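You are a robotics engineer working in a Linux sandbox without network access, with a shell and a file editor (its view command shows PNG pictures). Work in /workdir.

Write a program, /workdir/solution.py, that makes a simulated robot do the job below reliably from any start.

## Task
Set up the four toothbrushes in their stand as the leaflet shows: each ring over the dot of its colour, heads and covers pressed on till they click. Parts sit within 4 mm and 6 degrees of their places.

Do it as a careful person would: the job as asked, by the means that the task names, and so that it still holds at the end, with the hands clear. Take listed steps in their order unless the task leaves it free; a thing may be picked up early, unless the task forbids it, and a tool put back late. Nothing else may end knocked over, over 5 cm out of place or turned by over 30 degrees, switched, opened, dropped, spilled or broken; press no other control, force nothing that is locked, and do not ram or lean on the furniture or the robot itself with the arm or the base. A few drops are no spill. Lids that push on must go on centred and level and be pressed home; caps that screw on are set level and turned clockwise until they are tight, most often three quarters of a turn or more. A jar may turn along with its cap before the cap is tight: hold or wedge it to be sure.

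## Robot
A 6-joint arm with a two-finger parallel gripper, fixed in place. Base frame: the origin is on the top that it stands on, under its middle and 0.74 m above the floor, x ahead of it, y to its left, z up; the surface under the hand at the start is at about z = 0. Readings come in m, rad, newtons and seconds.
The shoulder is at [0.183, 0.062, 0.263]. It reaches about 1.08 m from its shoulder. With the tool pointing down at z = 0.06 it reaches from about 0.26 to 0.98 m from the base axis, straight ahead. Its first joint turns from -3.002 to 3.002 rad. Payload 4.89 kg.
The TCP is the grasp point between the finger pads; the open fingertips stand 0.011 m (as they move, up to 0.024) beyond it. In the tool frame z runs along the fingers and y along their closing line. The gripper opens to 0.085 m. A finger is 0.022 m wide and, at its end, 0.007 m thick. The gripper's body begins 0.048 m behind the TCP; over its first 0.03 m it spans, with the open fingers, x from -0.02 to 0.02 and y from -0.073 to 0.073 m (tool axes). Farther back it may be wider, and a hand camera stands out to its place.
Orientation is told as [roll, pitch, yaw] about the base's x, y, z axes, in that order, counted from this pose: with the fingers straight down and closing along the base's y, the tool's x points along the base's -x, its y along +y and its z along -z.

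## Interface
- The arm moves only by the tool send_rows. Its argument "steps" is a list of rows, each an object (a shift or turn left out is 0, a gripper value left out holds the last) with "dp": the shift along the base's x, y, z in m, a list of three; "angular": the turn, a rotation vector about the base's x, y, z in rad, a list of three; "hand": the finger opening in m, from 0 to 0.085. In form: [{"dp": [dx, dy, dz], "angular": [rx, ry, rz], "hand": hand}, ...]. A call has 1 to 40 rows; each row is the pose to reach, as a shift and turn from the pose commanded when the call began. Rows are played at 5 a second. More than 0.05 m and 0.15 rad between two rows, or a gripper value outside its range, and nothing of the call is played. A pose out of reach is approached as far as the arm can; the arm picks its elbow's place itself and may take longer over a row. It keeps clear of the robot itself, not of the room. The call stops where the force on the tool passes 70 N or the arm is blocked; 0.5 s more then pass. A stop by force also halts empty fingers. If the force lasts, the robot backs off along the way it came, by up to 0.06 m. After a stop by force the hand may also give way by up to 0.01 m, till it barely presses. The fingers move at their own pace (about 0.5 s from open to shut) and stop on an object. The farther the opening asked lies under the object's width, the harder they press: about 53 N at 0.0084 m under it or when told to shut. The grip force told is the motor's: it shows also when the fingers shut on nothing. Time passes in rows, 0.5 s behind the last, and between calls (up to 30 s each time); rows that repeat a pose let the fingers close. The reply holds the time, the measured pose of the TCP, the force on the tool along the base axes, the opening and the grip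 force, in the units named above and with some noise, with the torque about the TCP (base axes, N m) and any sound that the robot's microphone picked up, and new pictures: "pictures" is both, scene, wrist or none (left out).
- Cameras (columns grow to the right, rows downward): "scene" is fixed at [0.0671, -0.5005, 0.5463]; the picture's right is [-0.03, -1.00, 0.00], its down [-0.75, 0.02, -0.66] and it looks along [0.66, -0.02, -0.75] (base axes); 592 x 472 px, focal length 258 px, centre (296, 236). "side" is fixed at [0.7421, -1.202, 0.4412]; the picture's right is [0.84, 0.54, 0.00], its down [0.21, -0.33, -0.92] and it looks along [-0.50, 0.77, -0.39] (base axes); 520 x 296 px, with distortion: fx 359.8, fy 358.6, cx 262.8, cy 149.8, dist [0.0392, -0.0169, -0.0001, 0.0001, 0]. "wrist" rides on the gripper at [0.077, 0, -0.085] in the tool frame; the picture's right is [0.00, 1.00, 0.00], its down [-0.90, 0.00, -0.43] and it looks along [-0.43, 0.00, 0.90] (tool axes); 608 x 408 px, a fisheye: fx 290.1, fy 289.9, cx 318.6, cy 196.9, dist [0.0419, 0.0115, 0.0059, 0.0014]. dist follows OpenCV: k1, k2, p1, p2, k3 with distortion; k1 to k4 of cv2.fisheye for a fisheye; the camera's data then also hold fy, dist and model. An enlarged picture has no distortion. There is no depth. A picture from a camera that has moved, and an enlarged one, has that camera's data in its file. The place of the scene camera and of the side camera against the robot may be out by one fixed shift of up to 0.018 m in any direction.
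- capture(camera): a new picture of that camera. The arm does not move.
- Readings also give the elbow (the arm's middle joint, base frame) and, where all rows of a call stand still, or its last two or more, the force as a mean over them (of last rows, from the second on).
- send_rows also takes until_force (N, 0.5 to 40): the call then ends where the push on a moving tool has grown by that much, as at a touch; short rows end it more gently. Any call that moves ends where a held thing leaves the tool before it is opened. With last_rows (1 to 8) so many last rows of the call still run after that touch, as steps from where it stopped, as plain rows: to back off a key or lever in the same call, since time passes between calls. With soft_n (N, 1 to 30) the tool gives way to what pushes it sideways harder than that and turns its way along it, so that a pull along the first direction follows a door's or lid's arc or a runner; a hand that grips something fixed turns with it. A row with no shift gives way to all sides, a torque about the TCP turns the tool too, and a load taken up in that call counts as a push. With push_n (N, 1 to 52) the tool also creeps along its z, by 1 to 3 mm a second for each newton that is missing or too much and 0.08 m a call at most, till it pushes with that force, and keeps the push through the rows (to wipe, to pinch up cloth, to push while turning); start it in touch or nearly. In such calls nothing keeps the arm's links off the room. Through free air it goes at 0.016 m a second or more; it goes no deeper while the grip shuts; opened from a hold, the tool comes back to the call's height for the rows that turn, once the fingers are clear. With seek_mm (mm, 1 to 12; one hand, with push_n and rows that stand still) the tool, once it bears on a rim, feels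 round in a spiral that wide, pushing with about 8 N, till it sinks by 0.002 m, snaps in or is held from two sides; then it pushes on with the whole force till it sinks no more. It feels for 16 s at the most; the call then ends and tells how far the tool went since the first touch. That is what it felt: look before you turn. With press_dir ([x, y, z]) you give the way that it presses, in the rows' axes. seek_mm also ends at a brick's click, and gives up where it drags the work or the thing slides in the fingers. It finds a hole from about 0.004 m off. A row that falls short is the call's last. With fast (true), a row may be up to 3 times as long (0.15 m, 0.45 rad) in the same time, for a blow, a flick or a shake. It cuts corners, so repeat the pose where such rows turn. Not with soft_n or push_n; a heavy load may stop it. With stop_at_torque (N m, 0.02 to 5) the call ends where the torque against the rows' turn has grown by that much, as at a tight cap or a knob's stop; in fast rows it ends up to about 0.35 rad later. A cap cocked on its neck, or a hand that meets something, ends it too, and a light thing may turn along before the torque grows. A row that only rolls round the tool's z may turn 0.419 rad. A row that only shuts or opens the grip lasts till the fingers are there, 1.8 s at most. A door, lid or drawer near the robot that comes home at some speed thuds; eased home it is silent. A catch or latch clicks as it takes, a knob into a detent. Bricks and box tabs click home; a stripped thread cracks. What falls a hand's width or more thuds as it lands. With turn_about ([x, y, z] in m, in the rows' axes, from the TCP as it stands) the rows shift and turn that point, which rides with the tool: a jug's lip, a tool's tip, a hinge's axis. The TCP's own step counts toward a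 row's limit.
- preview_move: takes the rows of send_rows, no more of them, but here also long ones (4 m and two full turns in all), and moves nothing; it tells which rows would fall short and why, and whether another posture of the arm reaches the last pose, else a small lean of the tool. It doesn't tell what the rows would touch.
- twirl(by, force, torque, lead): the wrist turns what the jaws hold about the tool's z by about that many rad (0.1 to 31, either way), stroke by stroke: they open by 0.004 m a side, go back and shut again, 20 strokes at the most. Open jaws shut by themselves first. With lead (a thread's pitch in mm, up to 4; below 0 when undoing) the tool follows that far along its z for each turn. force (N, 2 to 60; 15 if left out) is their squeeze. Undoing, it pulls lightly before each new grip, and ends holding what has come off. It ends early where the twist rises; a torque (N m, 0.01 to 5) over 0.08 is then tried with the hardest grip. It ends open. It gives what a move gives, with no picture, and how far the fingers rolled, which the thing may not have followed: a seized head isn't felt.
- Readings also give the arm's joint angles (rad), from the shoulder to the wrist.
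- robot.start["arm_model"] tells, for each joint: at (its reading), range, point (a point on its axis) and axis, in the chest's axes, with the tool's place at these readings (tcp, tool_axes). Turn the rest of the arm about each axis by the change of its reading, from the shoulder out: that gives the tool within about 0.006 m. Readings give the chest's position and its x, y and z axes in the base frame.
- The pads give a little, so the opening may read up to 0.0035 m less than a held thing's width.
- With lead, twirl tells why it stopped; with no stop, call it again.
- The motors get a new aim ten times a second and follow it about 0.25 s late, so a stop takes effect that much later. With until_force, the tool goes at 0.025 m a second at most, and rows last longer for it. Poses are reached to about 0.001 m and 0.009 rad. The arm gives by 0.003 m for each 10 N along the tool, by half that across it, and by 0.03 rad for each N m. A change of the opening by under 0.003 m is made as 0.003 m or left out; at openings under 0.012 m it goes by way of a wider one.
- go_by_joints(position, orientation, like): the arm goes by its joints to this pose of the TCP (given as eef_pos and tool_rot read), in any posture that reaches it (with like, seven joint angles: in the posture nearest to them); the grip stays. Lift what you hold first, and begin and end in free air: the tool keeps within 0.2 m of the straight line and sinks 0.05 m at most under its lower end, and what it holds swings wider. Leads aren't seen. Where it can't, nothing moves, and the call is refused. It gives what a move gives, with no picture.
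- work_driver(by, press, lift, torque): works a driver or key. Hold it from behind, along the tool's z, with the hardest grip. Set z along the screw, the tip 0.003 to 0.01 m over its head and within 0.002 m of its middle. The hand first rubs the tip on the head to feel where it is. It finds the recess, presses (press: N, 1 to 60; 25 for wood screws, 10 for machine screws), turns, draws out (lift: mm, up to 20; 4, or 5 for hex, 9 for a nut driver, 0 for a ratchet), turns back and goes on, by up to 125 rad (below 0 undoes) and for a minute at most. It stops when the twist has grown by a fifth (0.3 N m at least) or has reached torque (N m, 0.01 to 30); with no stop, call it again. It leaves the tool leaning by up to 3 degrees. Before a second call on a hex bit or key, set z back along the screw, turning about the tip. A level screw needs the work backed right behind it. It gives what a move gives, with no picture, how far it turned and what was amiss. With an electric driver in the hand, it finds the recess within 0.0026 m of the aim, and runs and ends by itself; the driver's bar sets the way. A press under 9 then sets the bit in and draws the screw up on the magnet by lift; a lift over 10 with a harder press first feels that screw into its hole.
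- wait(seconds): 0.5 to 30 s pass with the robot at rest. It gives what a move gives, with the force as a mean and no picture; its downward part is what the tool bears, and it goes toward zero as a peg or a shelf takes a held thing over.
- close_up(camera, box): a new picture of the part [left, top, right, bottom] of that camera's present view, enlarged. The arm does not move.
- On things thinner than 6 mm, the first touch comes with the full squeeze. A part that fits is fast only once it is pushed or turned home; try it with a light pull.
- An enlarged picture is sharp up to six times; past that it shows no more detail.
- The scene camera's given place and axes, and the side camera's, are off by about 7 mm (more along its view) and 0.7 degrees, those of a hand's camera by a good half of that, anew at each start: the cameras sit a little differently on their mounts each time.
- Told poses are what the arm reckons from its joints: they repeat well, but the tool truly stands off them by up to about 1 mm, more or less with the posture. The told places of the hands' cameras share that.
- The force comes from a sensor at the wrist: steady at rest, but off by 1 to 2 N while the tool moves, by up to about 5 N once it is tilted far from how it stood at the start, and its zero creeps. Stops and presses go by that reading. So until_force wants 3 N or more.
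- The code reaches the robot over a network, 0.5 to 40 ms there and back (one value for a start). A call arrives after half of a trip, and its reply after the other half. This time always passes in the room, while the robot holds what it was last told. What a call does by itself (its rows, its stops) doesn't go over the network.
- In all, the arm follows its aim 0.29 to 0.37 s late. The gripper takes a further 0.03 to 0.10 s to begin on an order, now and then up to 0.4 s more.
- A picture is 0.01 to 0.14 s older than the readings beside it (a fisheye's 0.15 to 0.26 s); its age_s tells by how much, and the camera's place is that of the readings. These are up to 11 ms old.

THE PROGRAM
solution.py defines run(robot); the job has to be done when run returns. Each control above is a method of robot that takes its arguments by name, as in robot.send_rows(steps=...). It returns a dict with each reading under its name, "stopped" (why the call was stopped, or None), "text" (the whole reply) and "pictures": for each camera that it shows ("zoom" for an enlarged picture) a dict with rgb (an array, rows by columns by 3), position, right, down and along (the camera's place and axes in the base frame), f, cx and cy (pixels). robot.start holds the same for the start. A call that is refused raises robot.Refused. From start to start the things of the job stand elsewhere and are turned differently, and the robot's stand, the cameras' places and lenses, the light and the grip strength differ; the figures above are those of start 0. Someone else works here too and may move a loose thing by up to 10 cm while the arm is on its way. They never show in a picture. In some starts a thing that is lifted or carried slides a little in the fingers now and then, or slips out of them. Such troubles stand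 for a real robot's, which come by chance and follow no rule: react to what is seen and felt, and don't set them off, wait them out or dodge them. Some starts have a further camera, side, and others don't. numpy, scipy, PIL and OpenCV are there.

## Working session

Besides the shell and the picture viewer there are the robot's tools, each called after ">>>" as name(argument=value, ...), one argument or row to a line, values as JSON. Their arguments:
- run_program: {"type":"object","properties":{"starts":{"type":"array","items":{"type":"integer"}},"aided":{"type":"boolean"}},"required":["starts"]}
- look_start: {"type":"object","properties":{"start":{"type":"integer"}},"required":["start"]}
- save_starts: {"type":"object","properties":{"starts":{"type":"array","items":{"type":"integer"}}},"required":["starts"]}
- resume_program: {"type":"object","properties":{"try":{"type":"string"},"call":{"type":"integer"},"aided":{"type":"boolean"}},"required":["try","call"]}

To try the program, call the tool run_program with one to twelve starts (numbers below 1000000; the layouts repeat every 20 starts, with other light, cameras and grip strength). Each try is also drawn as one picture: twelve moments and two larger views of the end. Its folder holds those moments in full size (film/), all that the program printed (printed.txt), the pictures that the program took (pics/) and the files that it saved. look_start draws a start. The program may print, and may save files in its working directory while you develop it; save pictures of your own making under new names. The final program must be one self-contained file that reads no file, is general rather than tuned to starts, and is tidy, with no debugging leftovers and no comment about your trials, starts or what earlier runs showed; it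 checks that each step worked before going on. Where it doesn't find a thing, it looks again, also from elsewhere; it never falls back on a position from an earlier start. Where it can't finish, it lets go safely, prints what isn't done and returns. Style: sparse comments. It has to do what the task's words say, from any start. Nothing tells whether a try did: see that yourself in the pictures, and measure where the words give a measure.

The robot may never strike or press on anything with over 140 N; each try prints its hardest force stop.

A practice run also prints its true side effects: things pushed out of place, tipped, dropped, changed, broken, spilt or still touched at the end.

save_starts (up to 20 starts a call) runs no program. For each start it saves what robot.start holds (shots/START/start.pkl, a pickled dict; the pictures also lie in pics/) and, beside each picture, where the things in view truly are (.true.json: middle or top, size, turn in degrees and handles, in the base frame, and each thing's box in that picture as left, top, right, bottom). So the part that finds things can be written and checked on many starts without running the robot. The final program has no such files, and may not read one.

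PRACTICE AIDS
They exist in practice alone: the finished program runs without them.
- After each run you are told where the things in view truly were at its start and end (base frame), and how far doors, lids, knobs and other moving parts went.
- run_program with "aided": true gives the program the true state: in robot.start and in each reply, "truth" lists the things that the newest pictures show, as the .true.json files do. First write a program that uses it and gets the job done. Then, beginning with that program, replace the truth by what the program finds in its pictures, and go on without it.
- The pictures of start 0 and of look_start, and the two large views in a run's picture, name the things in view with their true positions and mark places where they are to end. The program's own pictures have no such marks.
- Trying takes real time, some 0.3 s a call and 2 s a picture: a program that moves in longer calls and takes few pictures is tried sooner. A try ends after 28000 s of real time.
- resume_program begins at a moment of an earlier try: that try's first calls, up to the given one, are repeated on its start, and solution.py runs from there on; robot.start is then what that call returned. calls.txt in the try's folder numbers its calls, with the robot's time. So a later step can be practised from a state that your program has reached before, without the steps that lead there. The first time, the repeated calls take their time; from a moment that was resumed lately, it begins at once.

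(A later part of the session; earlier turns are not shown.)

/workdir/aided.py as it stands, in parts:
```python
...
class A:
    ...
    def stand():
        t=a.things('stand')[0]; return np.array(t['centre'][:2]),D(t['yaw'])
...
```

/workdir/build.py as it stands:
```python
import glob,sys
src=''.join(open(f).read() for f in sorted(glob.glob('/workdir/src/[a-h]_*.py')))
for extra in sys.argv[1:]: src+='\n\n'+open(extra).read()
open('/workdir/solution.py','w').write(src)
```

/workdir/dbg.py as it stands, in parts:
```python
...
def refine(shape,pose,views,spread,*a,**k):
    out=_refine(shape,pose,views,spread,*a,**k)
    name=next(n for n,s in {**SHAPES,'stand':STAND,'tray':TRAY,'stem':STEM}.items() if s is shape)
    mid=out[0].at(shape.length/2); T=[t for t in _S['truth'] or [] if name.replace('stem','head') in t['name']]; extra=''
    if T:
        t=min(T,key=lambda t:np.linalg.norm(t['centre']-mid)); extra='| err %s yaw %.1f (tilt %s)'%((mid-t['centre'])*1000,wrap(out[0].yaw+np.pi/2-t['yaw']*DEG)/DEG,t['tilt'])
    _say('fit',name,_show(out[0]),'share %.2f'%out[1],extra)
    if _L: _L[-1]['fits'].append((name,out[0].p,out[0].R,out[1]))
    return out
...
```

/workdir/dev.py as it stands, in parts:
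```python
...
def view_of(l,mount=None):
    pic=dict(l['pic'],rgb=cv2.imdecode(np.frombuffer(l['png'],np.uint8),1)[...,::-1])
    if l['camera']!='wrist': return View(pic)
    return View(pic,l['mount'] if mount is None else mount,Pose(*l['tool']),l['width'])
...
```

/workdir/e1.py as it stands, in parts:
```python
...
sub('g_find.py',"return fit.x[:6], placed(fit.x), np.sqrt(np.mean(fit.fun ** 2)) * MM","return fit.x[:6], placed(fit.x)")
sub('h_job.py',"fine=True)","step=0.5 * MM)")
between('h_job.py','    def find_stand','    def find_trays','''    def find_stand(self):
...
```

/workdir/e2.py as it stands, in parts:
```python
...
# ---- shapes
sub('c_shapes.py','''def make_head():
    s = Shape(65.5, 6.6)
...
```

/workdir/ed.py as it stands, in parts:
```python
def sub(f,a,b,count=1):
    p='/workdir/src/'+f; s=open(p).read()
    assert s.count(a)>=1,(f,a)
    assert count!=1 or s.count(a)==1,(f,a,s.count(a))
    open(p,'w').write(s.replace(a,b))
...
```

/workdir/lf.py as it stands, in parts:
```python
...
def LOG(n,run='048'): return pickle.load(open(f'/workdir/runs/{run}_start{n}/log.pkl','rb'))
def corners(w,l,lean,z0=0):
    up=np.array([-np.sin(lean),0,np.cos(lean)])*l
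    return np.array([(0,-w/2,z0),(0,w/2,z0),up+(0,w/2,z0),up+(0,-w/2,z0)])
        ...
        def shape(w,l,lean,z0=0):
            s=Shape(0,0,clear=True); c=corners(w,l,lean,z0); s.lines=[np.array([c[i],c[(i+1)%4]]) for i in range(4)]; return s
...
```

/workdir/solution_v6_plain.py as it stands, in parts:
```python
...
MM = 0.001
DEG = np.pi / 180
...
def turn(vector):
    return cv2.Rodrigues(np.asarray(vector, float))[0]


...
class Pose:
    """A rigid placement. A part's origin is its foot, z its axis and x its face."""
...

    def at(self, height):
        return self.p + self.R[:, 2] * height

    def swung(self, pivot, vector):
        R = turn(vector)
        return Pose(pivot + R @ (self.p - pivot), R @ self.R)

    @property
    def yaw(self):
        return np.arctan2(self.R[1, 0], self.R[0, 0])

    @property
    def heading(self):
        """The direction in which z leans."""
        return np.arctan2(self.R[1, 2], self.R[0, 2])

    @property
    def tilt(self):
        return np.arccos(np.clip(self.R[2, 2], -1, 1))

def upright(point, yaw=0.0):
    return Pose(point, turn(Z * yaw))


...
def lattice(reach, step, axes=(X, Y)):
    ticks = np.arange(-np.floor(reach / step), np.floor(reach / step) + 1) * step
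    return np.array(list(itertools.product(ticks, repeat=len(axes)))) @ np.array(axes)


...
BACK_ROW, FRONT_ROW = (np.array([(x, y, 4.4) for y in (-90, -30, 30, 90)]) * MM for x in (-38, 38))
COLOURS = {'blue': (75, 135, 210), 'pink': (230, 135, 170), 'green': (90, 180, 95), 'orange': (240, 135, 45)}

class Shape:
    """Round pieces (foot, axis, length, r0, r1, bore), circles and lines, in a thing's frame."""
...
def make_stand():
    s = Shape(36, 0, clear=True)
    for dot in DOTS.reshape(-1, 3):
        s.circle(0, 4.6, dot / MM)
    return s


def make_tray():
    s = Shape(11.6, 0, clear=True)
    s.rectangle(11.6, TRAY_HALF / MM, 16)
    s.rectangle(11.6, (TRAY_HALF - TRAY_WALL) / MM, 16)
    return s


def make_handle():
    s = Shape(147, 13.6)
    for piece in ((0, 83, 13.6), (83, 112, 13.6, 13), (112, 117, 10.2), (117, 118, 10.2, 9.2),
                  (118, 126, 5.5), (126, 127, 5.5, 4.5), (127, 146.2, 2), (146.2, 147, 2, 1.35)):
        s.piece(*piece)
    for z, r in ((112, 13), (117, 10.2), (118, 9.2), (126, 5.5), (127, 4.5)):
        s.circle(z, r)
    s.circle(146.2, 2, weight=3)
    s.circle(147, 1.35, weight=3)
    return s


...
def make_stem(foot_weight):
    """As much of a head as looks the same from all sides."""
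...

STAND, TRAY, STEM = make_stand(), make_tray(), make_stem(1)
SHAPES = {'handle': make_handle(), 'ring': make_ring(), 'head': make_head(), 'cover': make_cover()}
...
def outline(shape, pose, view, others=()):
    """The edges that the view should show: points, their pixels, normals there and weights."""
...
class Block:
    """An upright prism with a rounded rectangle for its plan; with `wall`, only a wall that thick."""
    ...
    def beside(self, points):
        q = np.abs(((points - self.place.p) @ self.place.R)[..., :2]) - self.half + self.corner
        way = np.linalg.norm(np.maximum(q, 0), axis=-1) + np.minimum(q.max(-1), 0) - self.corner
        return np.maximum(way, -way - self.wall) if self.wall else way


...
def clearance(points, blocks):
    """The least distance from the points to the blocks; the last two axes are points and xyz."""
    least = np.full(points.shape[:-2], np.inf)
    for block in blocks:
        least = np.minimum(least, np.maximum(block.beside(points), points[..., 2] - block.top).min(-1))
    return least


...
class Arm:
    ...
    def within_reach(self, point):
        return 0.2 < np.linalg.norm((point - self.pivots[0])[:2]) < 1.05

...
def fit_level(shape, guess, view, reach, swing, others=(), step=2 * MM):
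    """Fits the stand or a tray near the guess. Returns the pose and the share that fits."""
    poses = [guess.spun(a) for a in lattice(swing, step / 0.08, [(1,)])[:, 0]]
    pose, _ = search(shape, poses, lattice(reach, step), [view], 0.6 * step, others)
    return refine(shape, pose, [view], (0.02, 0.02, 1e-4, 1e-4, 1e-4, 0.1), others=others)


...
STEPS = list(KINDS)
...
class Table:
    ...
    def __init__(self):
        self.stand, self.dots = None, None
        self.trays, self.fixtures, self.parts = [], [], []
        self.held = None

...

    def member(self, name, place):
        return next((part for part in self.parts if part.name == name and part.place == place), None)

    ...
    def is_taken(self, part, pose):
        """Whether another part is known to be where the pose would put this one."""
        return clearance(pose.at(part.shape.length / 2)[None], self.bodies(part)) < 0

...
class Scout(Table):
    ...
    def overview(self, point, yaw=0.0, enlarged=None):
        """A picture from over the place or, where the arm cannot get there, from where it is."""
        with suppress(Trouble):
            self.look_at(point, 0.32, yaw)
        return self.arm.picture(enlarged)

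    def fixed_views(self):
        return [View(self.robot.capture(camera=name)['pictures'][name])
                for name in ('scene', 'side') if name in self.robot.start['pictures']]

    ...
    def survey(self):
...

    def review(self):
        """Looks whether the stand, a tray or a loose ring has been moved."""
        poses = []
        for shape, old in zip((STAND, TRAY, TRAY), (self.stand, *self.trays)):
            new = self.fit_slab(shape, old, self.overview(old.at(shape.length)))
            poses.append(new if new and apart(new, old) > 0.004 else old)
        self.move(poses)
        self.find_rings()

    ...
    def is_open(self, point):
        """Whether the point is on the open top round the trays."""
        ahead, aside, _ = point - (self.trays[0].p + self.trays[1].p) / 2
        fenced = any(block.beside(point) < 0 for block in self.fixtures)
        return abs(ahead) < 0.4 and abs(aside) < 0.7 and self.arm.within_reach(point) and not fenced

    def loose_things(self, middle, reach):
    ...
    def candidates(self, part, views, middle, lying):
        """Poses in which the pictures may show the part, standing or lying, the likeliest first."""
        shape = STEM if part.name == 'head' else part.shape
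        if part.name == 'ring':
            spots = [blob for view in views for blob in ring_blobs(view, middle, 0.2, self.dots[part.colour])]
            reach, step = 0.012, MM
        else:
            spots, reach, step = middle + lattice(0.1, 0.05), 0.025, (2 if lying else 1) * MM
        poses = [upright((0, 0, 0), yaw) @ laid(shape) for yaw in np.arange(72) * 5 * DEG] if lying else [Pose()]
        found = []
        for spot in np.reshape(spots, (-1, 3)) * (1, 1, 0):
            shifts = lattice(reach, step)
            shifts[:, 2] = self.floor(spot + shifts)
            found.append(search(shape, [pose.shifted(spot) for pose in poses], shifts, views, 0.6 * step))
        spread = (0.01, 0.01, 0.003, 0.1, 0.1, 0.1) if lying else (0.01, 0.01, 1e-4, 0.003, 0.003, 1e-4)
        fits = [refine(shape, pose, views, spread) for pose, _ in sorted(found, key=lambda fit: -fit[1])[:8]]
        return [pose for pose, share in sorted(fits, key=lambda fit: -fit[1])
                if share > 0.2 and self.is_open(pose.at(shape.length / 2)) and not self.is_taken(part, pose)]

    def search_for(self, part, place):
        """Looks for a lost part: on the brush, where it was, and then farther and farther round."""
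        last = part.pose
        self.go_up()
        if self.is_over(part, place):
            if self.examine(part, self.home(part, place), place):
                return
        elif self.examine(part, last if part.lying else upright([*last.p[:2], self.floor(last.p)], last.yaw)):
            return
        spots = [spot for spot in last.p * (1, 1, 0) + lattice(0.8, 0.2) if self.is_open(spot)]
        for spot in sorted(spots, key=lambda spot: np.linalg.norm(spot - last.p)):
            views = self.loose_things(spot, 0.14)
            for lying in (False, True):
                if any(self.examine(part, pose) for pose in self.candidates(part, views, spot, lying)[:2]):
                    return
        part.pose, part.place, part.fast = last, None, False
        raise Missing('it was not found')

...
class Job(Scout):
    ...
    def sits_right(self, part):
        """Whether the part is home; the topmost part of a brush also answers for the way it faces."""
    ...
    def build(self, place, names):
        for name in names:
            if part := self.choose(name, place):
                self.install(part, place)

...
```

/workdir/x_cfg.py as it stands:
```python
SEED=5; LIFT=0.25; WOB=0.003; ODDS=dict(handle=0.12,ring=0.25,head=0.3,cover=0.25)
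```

View /workdir/v/a.png

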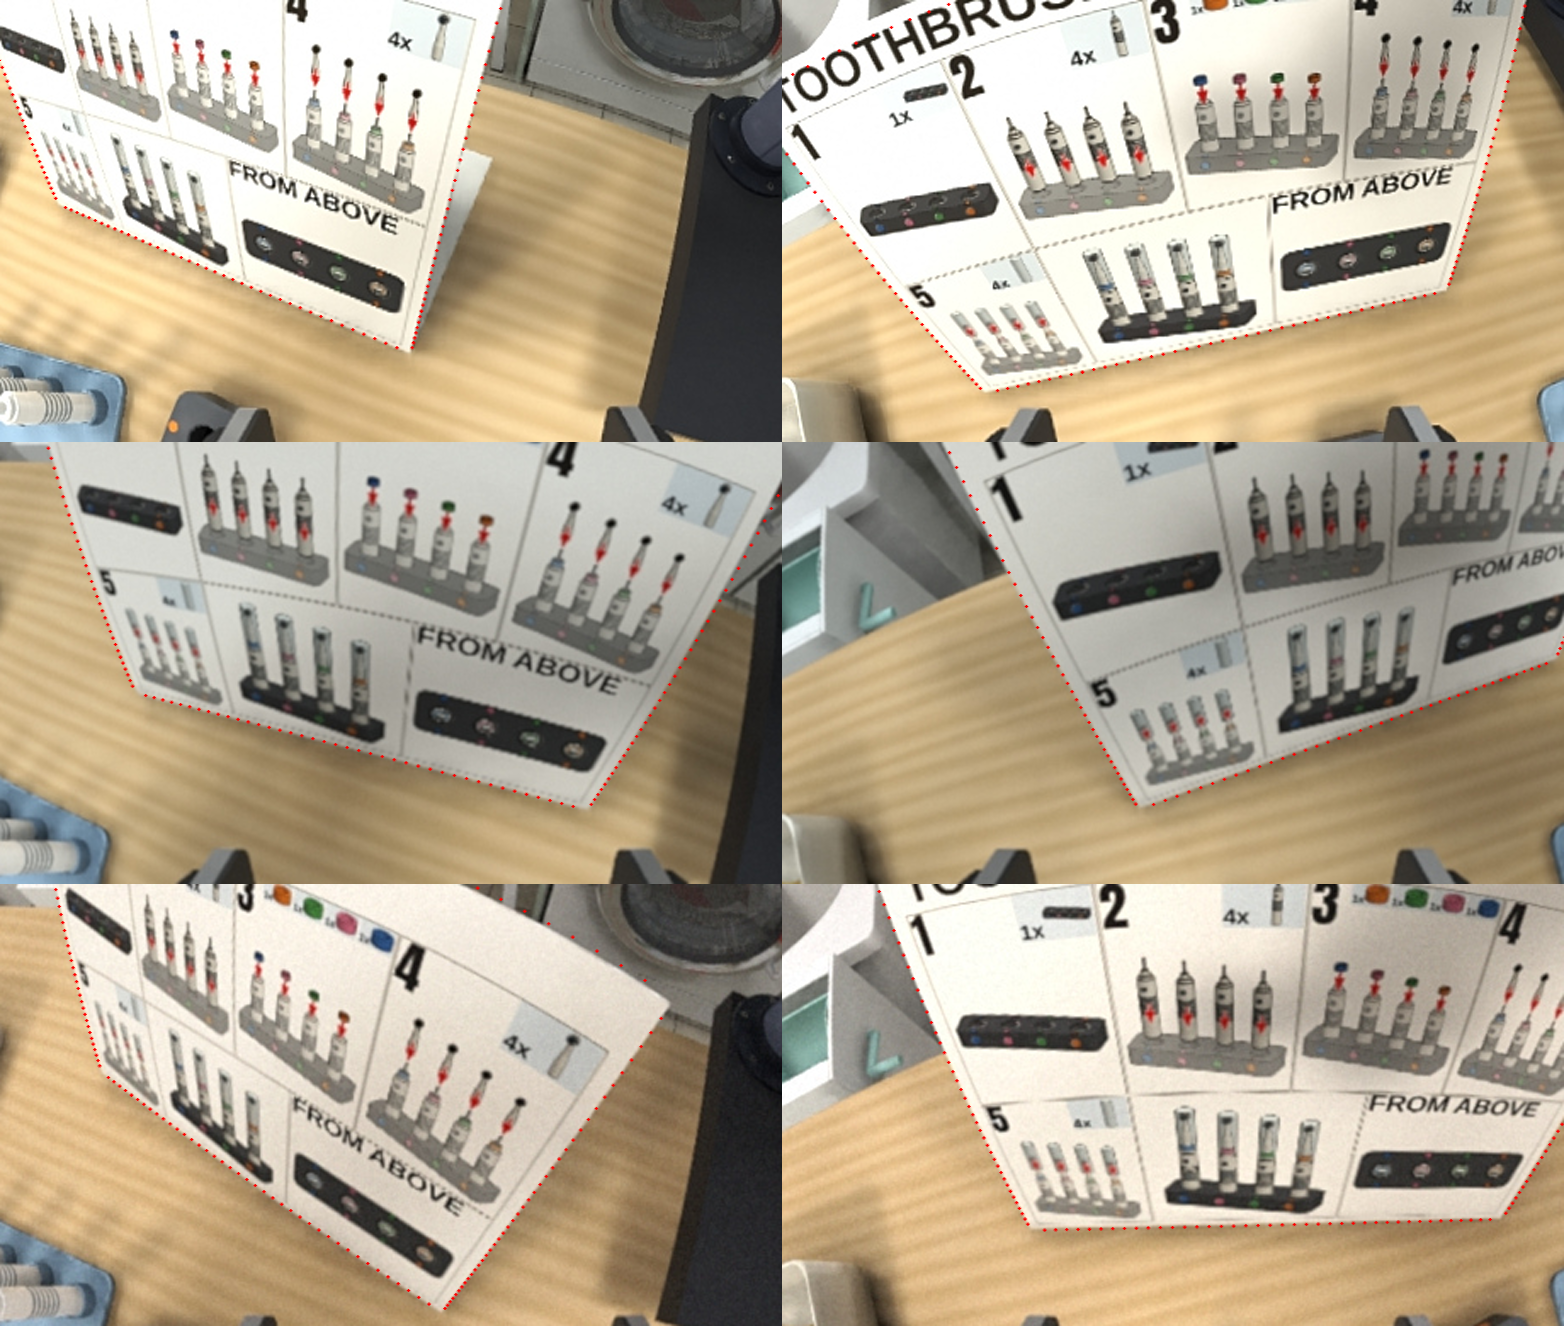

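```bash
cd /workdir; cat > lf3.py <<'E'
from lf import *
import time
T={1:(33.8,-608.9,-11.09),3:(125.9,-599.9,-5.05),6:(118.6,-619.4,-6.76),15:(46.1,-501,-1.38),0:(84.7,-528,-7.05),2:(129.4,-492,-14.69),4:(111.8,-620.8,-1.11),5:(117.9,-513.7,2.95),7:(95.5,-583.5,-1.72),8:(83.5,-596.6,-0.69),9:(117.9,-520,-6.93),10:(135.9,-569.3,-15.75)}
S=Shape(264,0,clear=True); c=corners(0.4205,0.3,30*DEG,0.0045); S.lines=[c[[i,i-1]] for i in range(4)]
def chroma(v):
    r=v.rgb.astype(np.float32)+10; c=(r[...,2]-r[...,0])/(r[...,2]+r[...,0]); v.tone=np.dstack([c*12]*3).astype(np.float32); v.slopes={}; return v
for n,g in T.items():
    L=LOG(n); out=[]
    for hue in (0,1):
      for i in (12,14):
        v=view_of(L[i]); v=chroma(v) if hue else v; t=time.time()
        pose=upright((0.1,-0.55,0))
        for reach,swing,step in ((0.13,24*DEG,4*MM),(0.008,3*DEG,MM)):
            pose,share=fit_level(S,pose,v,reach,swing,step=step)
        out.append('%s %.2f'%(np.r_[pose.p[:2]*1000,pose.yaw/DEG].round(1)-g,share))
    print(n,' | '.join(out),'%.1fs'%(time.time()-t))
E
python3 lf3.py
```

```text
1 [-0.4   0.2  -0.01] 0.78 | [1.4  2.3  0.79] 0.63 | [0.3  0.8  0.09] 0.87 | [ 0.2  -0.4  -0.11] 0.74 0.7s
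3 [-0.2  -0.5  -0.15] 0.88 | [-0.6  -0.2  -0.05] 0.82 | [ 0.   -0.2  -0.05] 0.93 | [-0.4  -0.1  -0.05] 0.83 0.5s
6 [-0.4  -0.2  -0.04] 0.85 | [-0.7   0.4  -0.04] 0.81 | [-0.2  -0.1  -0.04] 0.90 | [-0.5   0.2   0.06] 0.80 0.6s
15 [-0.5   0.    0.08] 0.86 | [-0.5   0.1  -0.02] 0.90 | [-0.1   0.5   0.08] 0.87 | [ 0.2  -0.3  -0.02] 0.80 0.6s
0 [-0.5  -0.3   0.05] 0.85 | [-1.    0.2  -0.05] 0.88 | [-0.1  -0.3  -0.05] 0.86 | [-0.4  -0.2  -0.05] 0.79 0.6s
2 [-0.1   0.2  -0.01] 0.87 | [ 0.1  -0.3  -0.11] 0.92 | [0.2  0.5  0.09] 0.90 | [ 0.5  -0.1  -0.01] 0.92 0.5s
4 [-0.2   0.3   0.11] 0.85 | [-0.3   0.    0.01] 0.75 | [0.2  0.4  0.11] 0.90 | [ 0.   -0.3   0.01] 0.80 0.6s
5 [-0.4   0.4   0.15] 0.80 | [-0.9  -0.4   0.05] 0.56 | [0.1  0.8  0.25] 0.83 | [ 0.8  -0.8  -0.55] 0.57 0.6s
7 [-0.1   0.4   0.12] 0.85 | [-0.9  -0.1   0.02] 0.80 | [0.4  0.5  0.12] 0.92 | [-0.3  -0.3  -0.08] 0.79 0.5s
8 [ 0.   -0.6  -0.21] 0.84 | [-0.6   0.1  -0.01] 0.79 | [ 0.6   0.2  -0.11] 0.86 | [-0.1  -0.1  -0.01] 0.79 0.6s
9 [ 0.   -0.5   0.03] 0.89 | [-1.2  -0.4  -0.17] 0.85 | [ 0.3  -0.6  -0.07] 0.85 | [-0.9  -0.9  -0.27] 0.78 0.6s
10 [-0.6  -1.   -0.05] 0.83 | [-1.6  -0.2  -0.05] 0.91 | [-0.1  -0.9  -0.15] 0.81 | [-1.   -0.5  -0.05] 0.81 0.6s
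```

```bash
cd /workdir && cat ed.py go.sh && cat > /tmp/e.py <<'E'
from ed import *
sub('c_shapes.py','''def make_handle():''','''def make_leaflet():
    """The board's outline. It leans back from its foot."""
    s, corners = Shape(264, 0, clear=True), BOARD([(0, -0.21, 0), (0, 0.21, 0), (0, 0.21, 0.3), (0, -0.21, 0.3)])
    s.lines = [corners[[i, i - 1]] for i in range(4)]
    return s


def make_handle():''')
sub('c_shapes.py','''COLOURS = {''','''BOARD = Pose(4.5 * MM * Z, turn(-30 * DEG * Y))
COLOURS = {''')
sub('c_shapes.py','STAND, TRAY, STEM = make_stand(), make_tray(), make_stem(1)','STAND, TRAY, LEAFLET, STEM = make_stand(), make_tray(), make_leaflet(), make_stem(1)')
sub('h_job.py','''        self.stand, self.dots = None, None
''','''        self.stand, self.dots, self.leaflet = None, None, None
''')
sub('h_job.py','''    def member(self, name, place):''','''    @property
    def centre(self):
        return (self.trays[0].p + self.trays[1].p) / 2

    def member(self, name, place):''')
sub('h_job.py','''    def review(self):''','''    def find_leaflet(self):
        """Draws the fence back to the leaflet itself, since what rolls may end at its foot."""
        pose = upright(self.centre - 0.22 * X)
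        view = self.overview(pose.at(0.1))
        for reach, swing, step in ((0.14, 24 * DEG, 4 * MM), (0.008, 3 * DEG, MM)):
            pose, share = fit_level(LEAFLET, pose, view, reach, swing, step=step)
        if share > 0.5:
            self.leaflet = pose
            self.fixtures[:1] = [Block(pose @ upright(-0.45 * X), (0.3, 0.7), 0.01, 0.295),
                                 Block(pose @ BOARD @ upright(-0.07 * X), (0.07, 0.212), MM, 0.275)]

    def review(self):''')
sub('h_job.py','''        ahead, aside, _ = point - (self.trays[0].p + self.trays[1].p) / 2
        fenced = any(block.beside(point) < 0 for block in self.fixtures)
        return abs(ahead) < 0.4 and abs(aside) < 0.7 and self.arm.within_reach(point) and not fenced
''','''        ahead, aside, _ = point - self.centre
        fenced = clearance(point[None], self.fixtures) < 0
        return abs(ahead) < 0.4 and abs(aside) < 0.7 and self.arm.within_reach(point) and not fenced
''')
sub('h_job.py','''        spread = (0.01, 0.01, 0.003, 0.1, 0.1, 0.1) if lying''','''        found = [fit for fit in found if self.is_open(fit[0].at(shape.length / 2))]
        spread = (0.01, 0.01, 0.003, 0.1, 0.1, 0.1) if lying''')
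sub('h_job.py','''                if share > 0.2 and self.is_open(pose.at(shape.length / 2)) and not self.is_taken(part, pose)]''','''                if share > 0.2 and not self.is_taken(part, pose)]''')
sub('h_job.py','''        spots = [spot for spot in last.p * (1, 1, 0) + lattice(0.8, 0.2) if self.is_open(spot)]
''','''        if not self.leaflet:
            self.find_leaflet()
        spots = [spot for spot in last.p * (1, 1, 0) + lattice(0.8, 0.2)
                 if any(map(self.is_open, spot + lattice(0.07, 0.07)))]
''')
E
sed -i "s/'stem':STEM}/'stem':STEM,'leaflet':LEAFLET}/" dbg.py dev.py && ./go.sh; tail -5 solution.py | cut -c1-100
```

```text
def sub(f,a,b,count=1):
    p='/workdir/src/'+f; s=open(p).read()
    assert s.count(a)>=1,(f,a)
    assert count!=1 or s.count(a)==1,(f,a,s.count(a))
    open(p,'w').write(s.replace(a,b))
def between(f,a,b,new):
    p='/workdir/src/'+f; s=open(p).read()
    i=s.index(a); j=s.index(b,i+1) if b else len(s)
    open(p,'w').write(s[:i]+new+s[j:])
#!/bin/sh
cd /workdir; PYTHONPATH=/workdir python3 /tmp/e.py && python3 build.py ${1:-dbg.py} && python3 -c "import solution" && echo built
built
_see_button=see_button
def see_button(pose,view):
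    out=_see_button(pose,view); T=[t for t in _S['truth'] or [] if 'handle' in t['name']]
    t=T and min(T,key=lambda t:np.linalg.norm(t['centre']-pose.at(0.0735)))
    _say('button',out and '%.1f'%(out.yaw/DEG),'err %.1f'%(wrap(out.yaw+np.pi/2-t['yaw']*DEG)/DEG) i
```

>>> run_program(
  starts=[295],
  aided=true,
)

```text
start 295: the program ran to its end; ended at 696 s after 405 calls; force stops 0; side effects: none; picture: runs/049_start295/film.png
truly, at the start (base frame, m): toothbrush stand middle [0.345, -0.506, 0.018], turned -20.0 degrees; toothbrush handle middle [0.228, -0.841, 0.078], turned 77.0 degrees; blue marker ring middle [0.353, -0.743, 0.008], turned 51.0 degrees; toothbrush handle middle [0.241, -0.783, 0.078], turned 77.0 degrees; pink marker ring middle [0.302, -0.858, 0.008], turned 77.0 degrees; toothbrush handle middle [0.254, -0.724, 0.078], turned 77.0 degrees; green marker ring middle [0.342, -0.683, 0.008], turned 77.0 degrees; toothbrush handle middle [0.268, -0.666, 0.078], turned 77.0 degrees; orange marker ring middle [0.359, -0.824, 0.004], turned -17.0 degrees; sonic brush head middle [0.319, -0.305, 0.037], turned 85.0 degrees; travel cover middle [0.242, -0.298, 0.047], turned 85.0 degrees; sonic brush head middle [0.324, -0.245, 0.037], turned 85.0 degrees; travel cover middle [0.248, -0.238, 0.047], turned 85.0 degrees; sonic brush head middle [0.329, -0.185, 0.037], turned 85.0 degrees; travel cover middle [0.253, -0.178, 0.047], turned 85.0 degrees; sonic brush head middle [0.335, -0.125, 0.037], turned 85.0 degrees
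truly, at the end (base frame, m): toothbrush stand middle [0.345, -0.506, 0.018], turned -20.0 degrees; toothbrush handle middle [0.43, -0.536, 0.082], turned -19.0 degrees; blue marker ring middle [0.26, -0.474, 0.13], turned -28.0 degrees; toothbrush handle middle [0.373, -0.516, 0.082], turned -20.0 degrees; pink marker ring middle [0.317, -0.494, 0.13], turned -42.0 degrees; toothbrush handle middle [0.317, -0.495, 0.082], turned -19.0 degrees; green marker ring middle [0.373, -0.517, 0.13], turned -114.0 degrees; toothbrush handle middle [0.26, -0.474, 0.082], turned -20.0 degrees; orange marker ring middle [0.429, -0.536, 0.13], turned -95.0 degrees; sonic brush head middle [0.26, -0.474, 0.168], turned -20.0 degrees; travel cover middle [0.26, -0.474, 0.163], turned -100.0 degrees; sonic brush head middle [0.317, -0.495, 0.168], turned -20.0 degrees; travel cover middle [0.317, -0.495, 0.163], turned -21.0 degrees; sonic brush head middle [0.373, -0.517, 0.168], turned -20.0 degrees; travel cover middle [0.373, -0.516, 0.163], turned -50.0 degrees; sonic brush head middle [0.429, -0.537, 0.168], turned -20.0 degrees
real 801 s, cpu 42 s, pictures 94
```

```bash
cd /workdir && cat summ.py | head -30; grep -n -E "!|NEW|left the|search_for|find_leaflet|drag|stand_up|recover" runs/049_start295/trace.txt | cut -c1-170 | head -40
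```

```text
import sys,re,glob
for d in sorted(glob.glob('/workdir/runs/%s_start*'%sys.argv[1]),key=lambda d:int(d.split('start')[-1])):
    L=open(d+'/trace.txt').read().split('\n'); print('==',d.split('/')[-1]); cur=''; out=[]; last=''; stack=[]; per={}
    for l in L:
        t=l[4:].strip() if len(l)>4 else ''; n=l[:4].strip()
        if t.startswith('> install'): cur=t[10:]
        if t.startswith('LET GO'): out.append('%s [%s] %s'%(n,cur,t))
        if t.startswith('> '):
            stack=[t.split()[1]]
            if stack[0] in('enter','fit_on','carry','search_for','stand_up','park','twist','review','drag'): per.setdefault(cur,{}).setdefault(stack[0],0); per[cur][stack[0]]+=1
        if t.startswith('!') and t!=last: out.append('%s [%s] %s'%(n,cur,t[2:70]))
        if t.startswith('NEW') and len(sys.argv)>2: out.append('%s [%s] %s'%(n,cur,t))
        if 'Traceback' in l or 'Error' in l: out.append(l[:150])
        m=re.match(r'= (0\.\d+)$',t)
        if m and stack==['see_held'] and float(m[1])>0.003: out.append('%s [%s] slid %s'%(n,cur,m[1]))
        if t=='= None' and stack==['see_held']: out.append('%s [%s] unseen'%(n,cur))
        last=t
    for k,v in per.items():
        odd={a:b for a,b in v.items() if b>1 or a not in('enter','fit_on','carry','twist')}
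        if odd: out.append('   %s: %s'%(k,' '.join('%s×%d'%i for i in odd.items())))
    print('\n'.join(out[:40]+out[40:][-6:]))
471:158      NEW orange marker ring [ 413. -797.    4.] -16.0 0
485:161       ! Trouble('it is not where it was')
486:161      ! Trouble('it is not where it was')
487:161     ! Trouble('it is not where it was')
488:161    > recover orangering 3 it is not where it was
```

```bash
cd /workdir && cat > x_two.py <<'E'
def _work(s):
    s.survey()
    for step, place in itertools.product(range(NSTEPS), range(4)):
        s.build(place, STEPS[:step + 1])
    s.overview(s.stand.at(0.15)); s.fixed_views()
def _report(s):
    print('NOT DONE:',[(n,p,str(s.faults.get((n,p)))) for p in range(4) for n in STEPS[:NSTEPS] if not (s.member(n,p) and s.sits_right(s.member(n,p)))])
Job.work=_work; Job.report=_report
_search_for=Job.search_for
def _search2(s,part,place):
    try: return _search_for(s,part,place)
    except Missing: part.tries-=6; raise
Job.search_for=_search2
E
echo "SEED=5; LIFT=0.0; WOB=0.003; NSTEPS=2; ODDS=dict(handle=1,ring=0,head=0,cover=0)" > x_cfg.py; python3 build.py dbg.py x_cfg.py x_drop.py x_two.py
```

```text
(no output)
```

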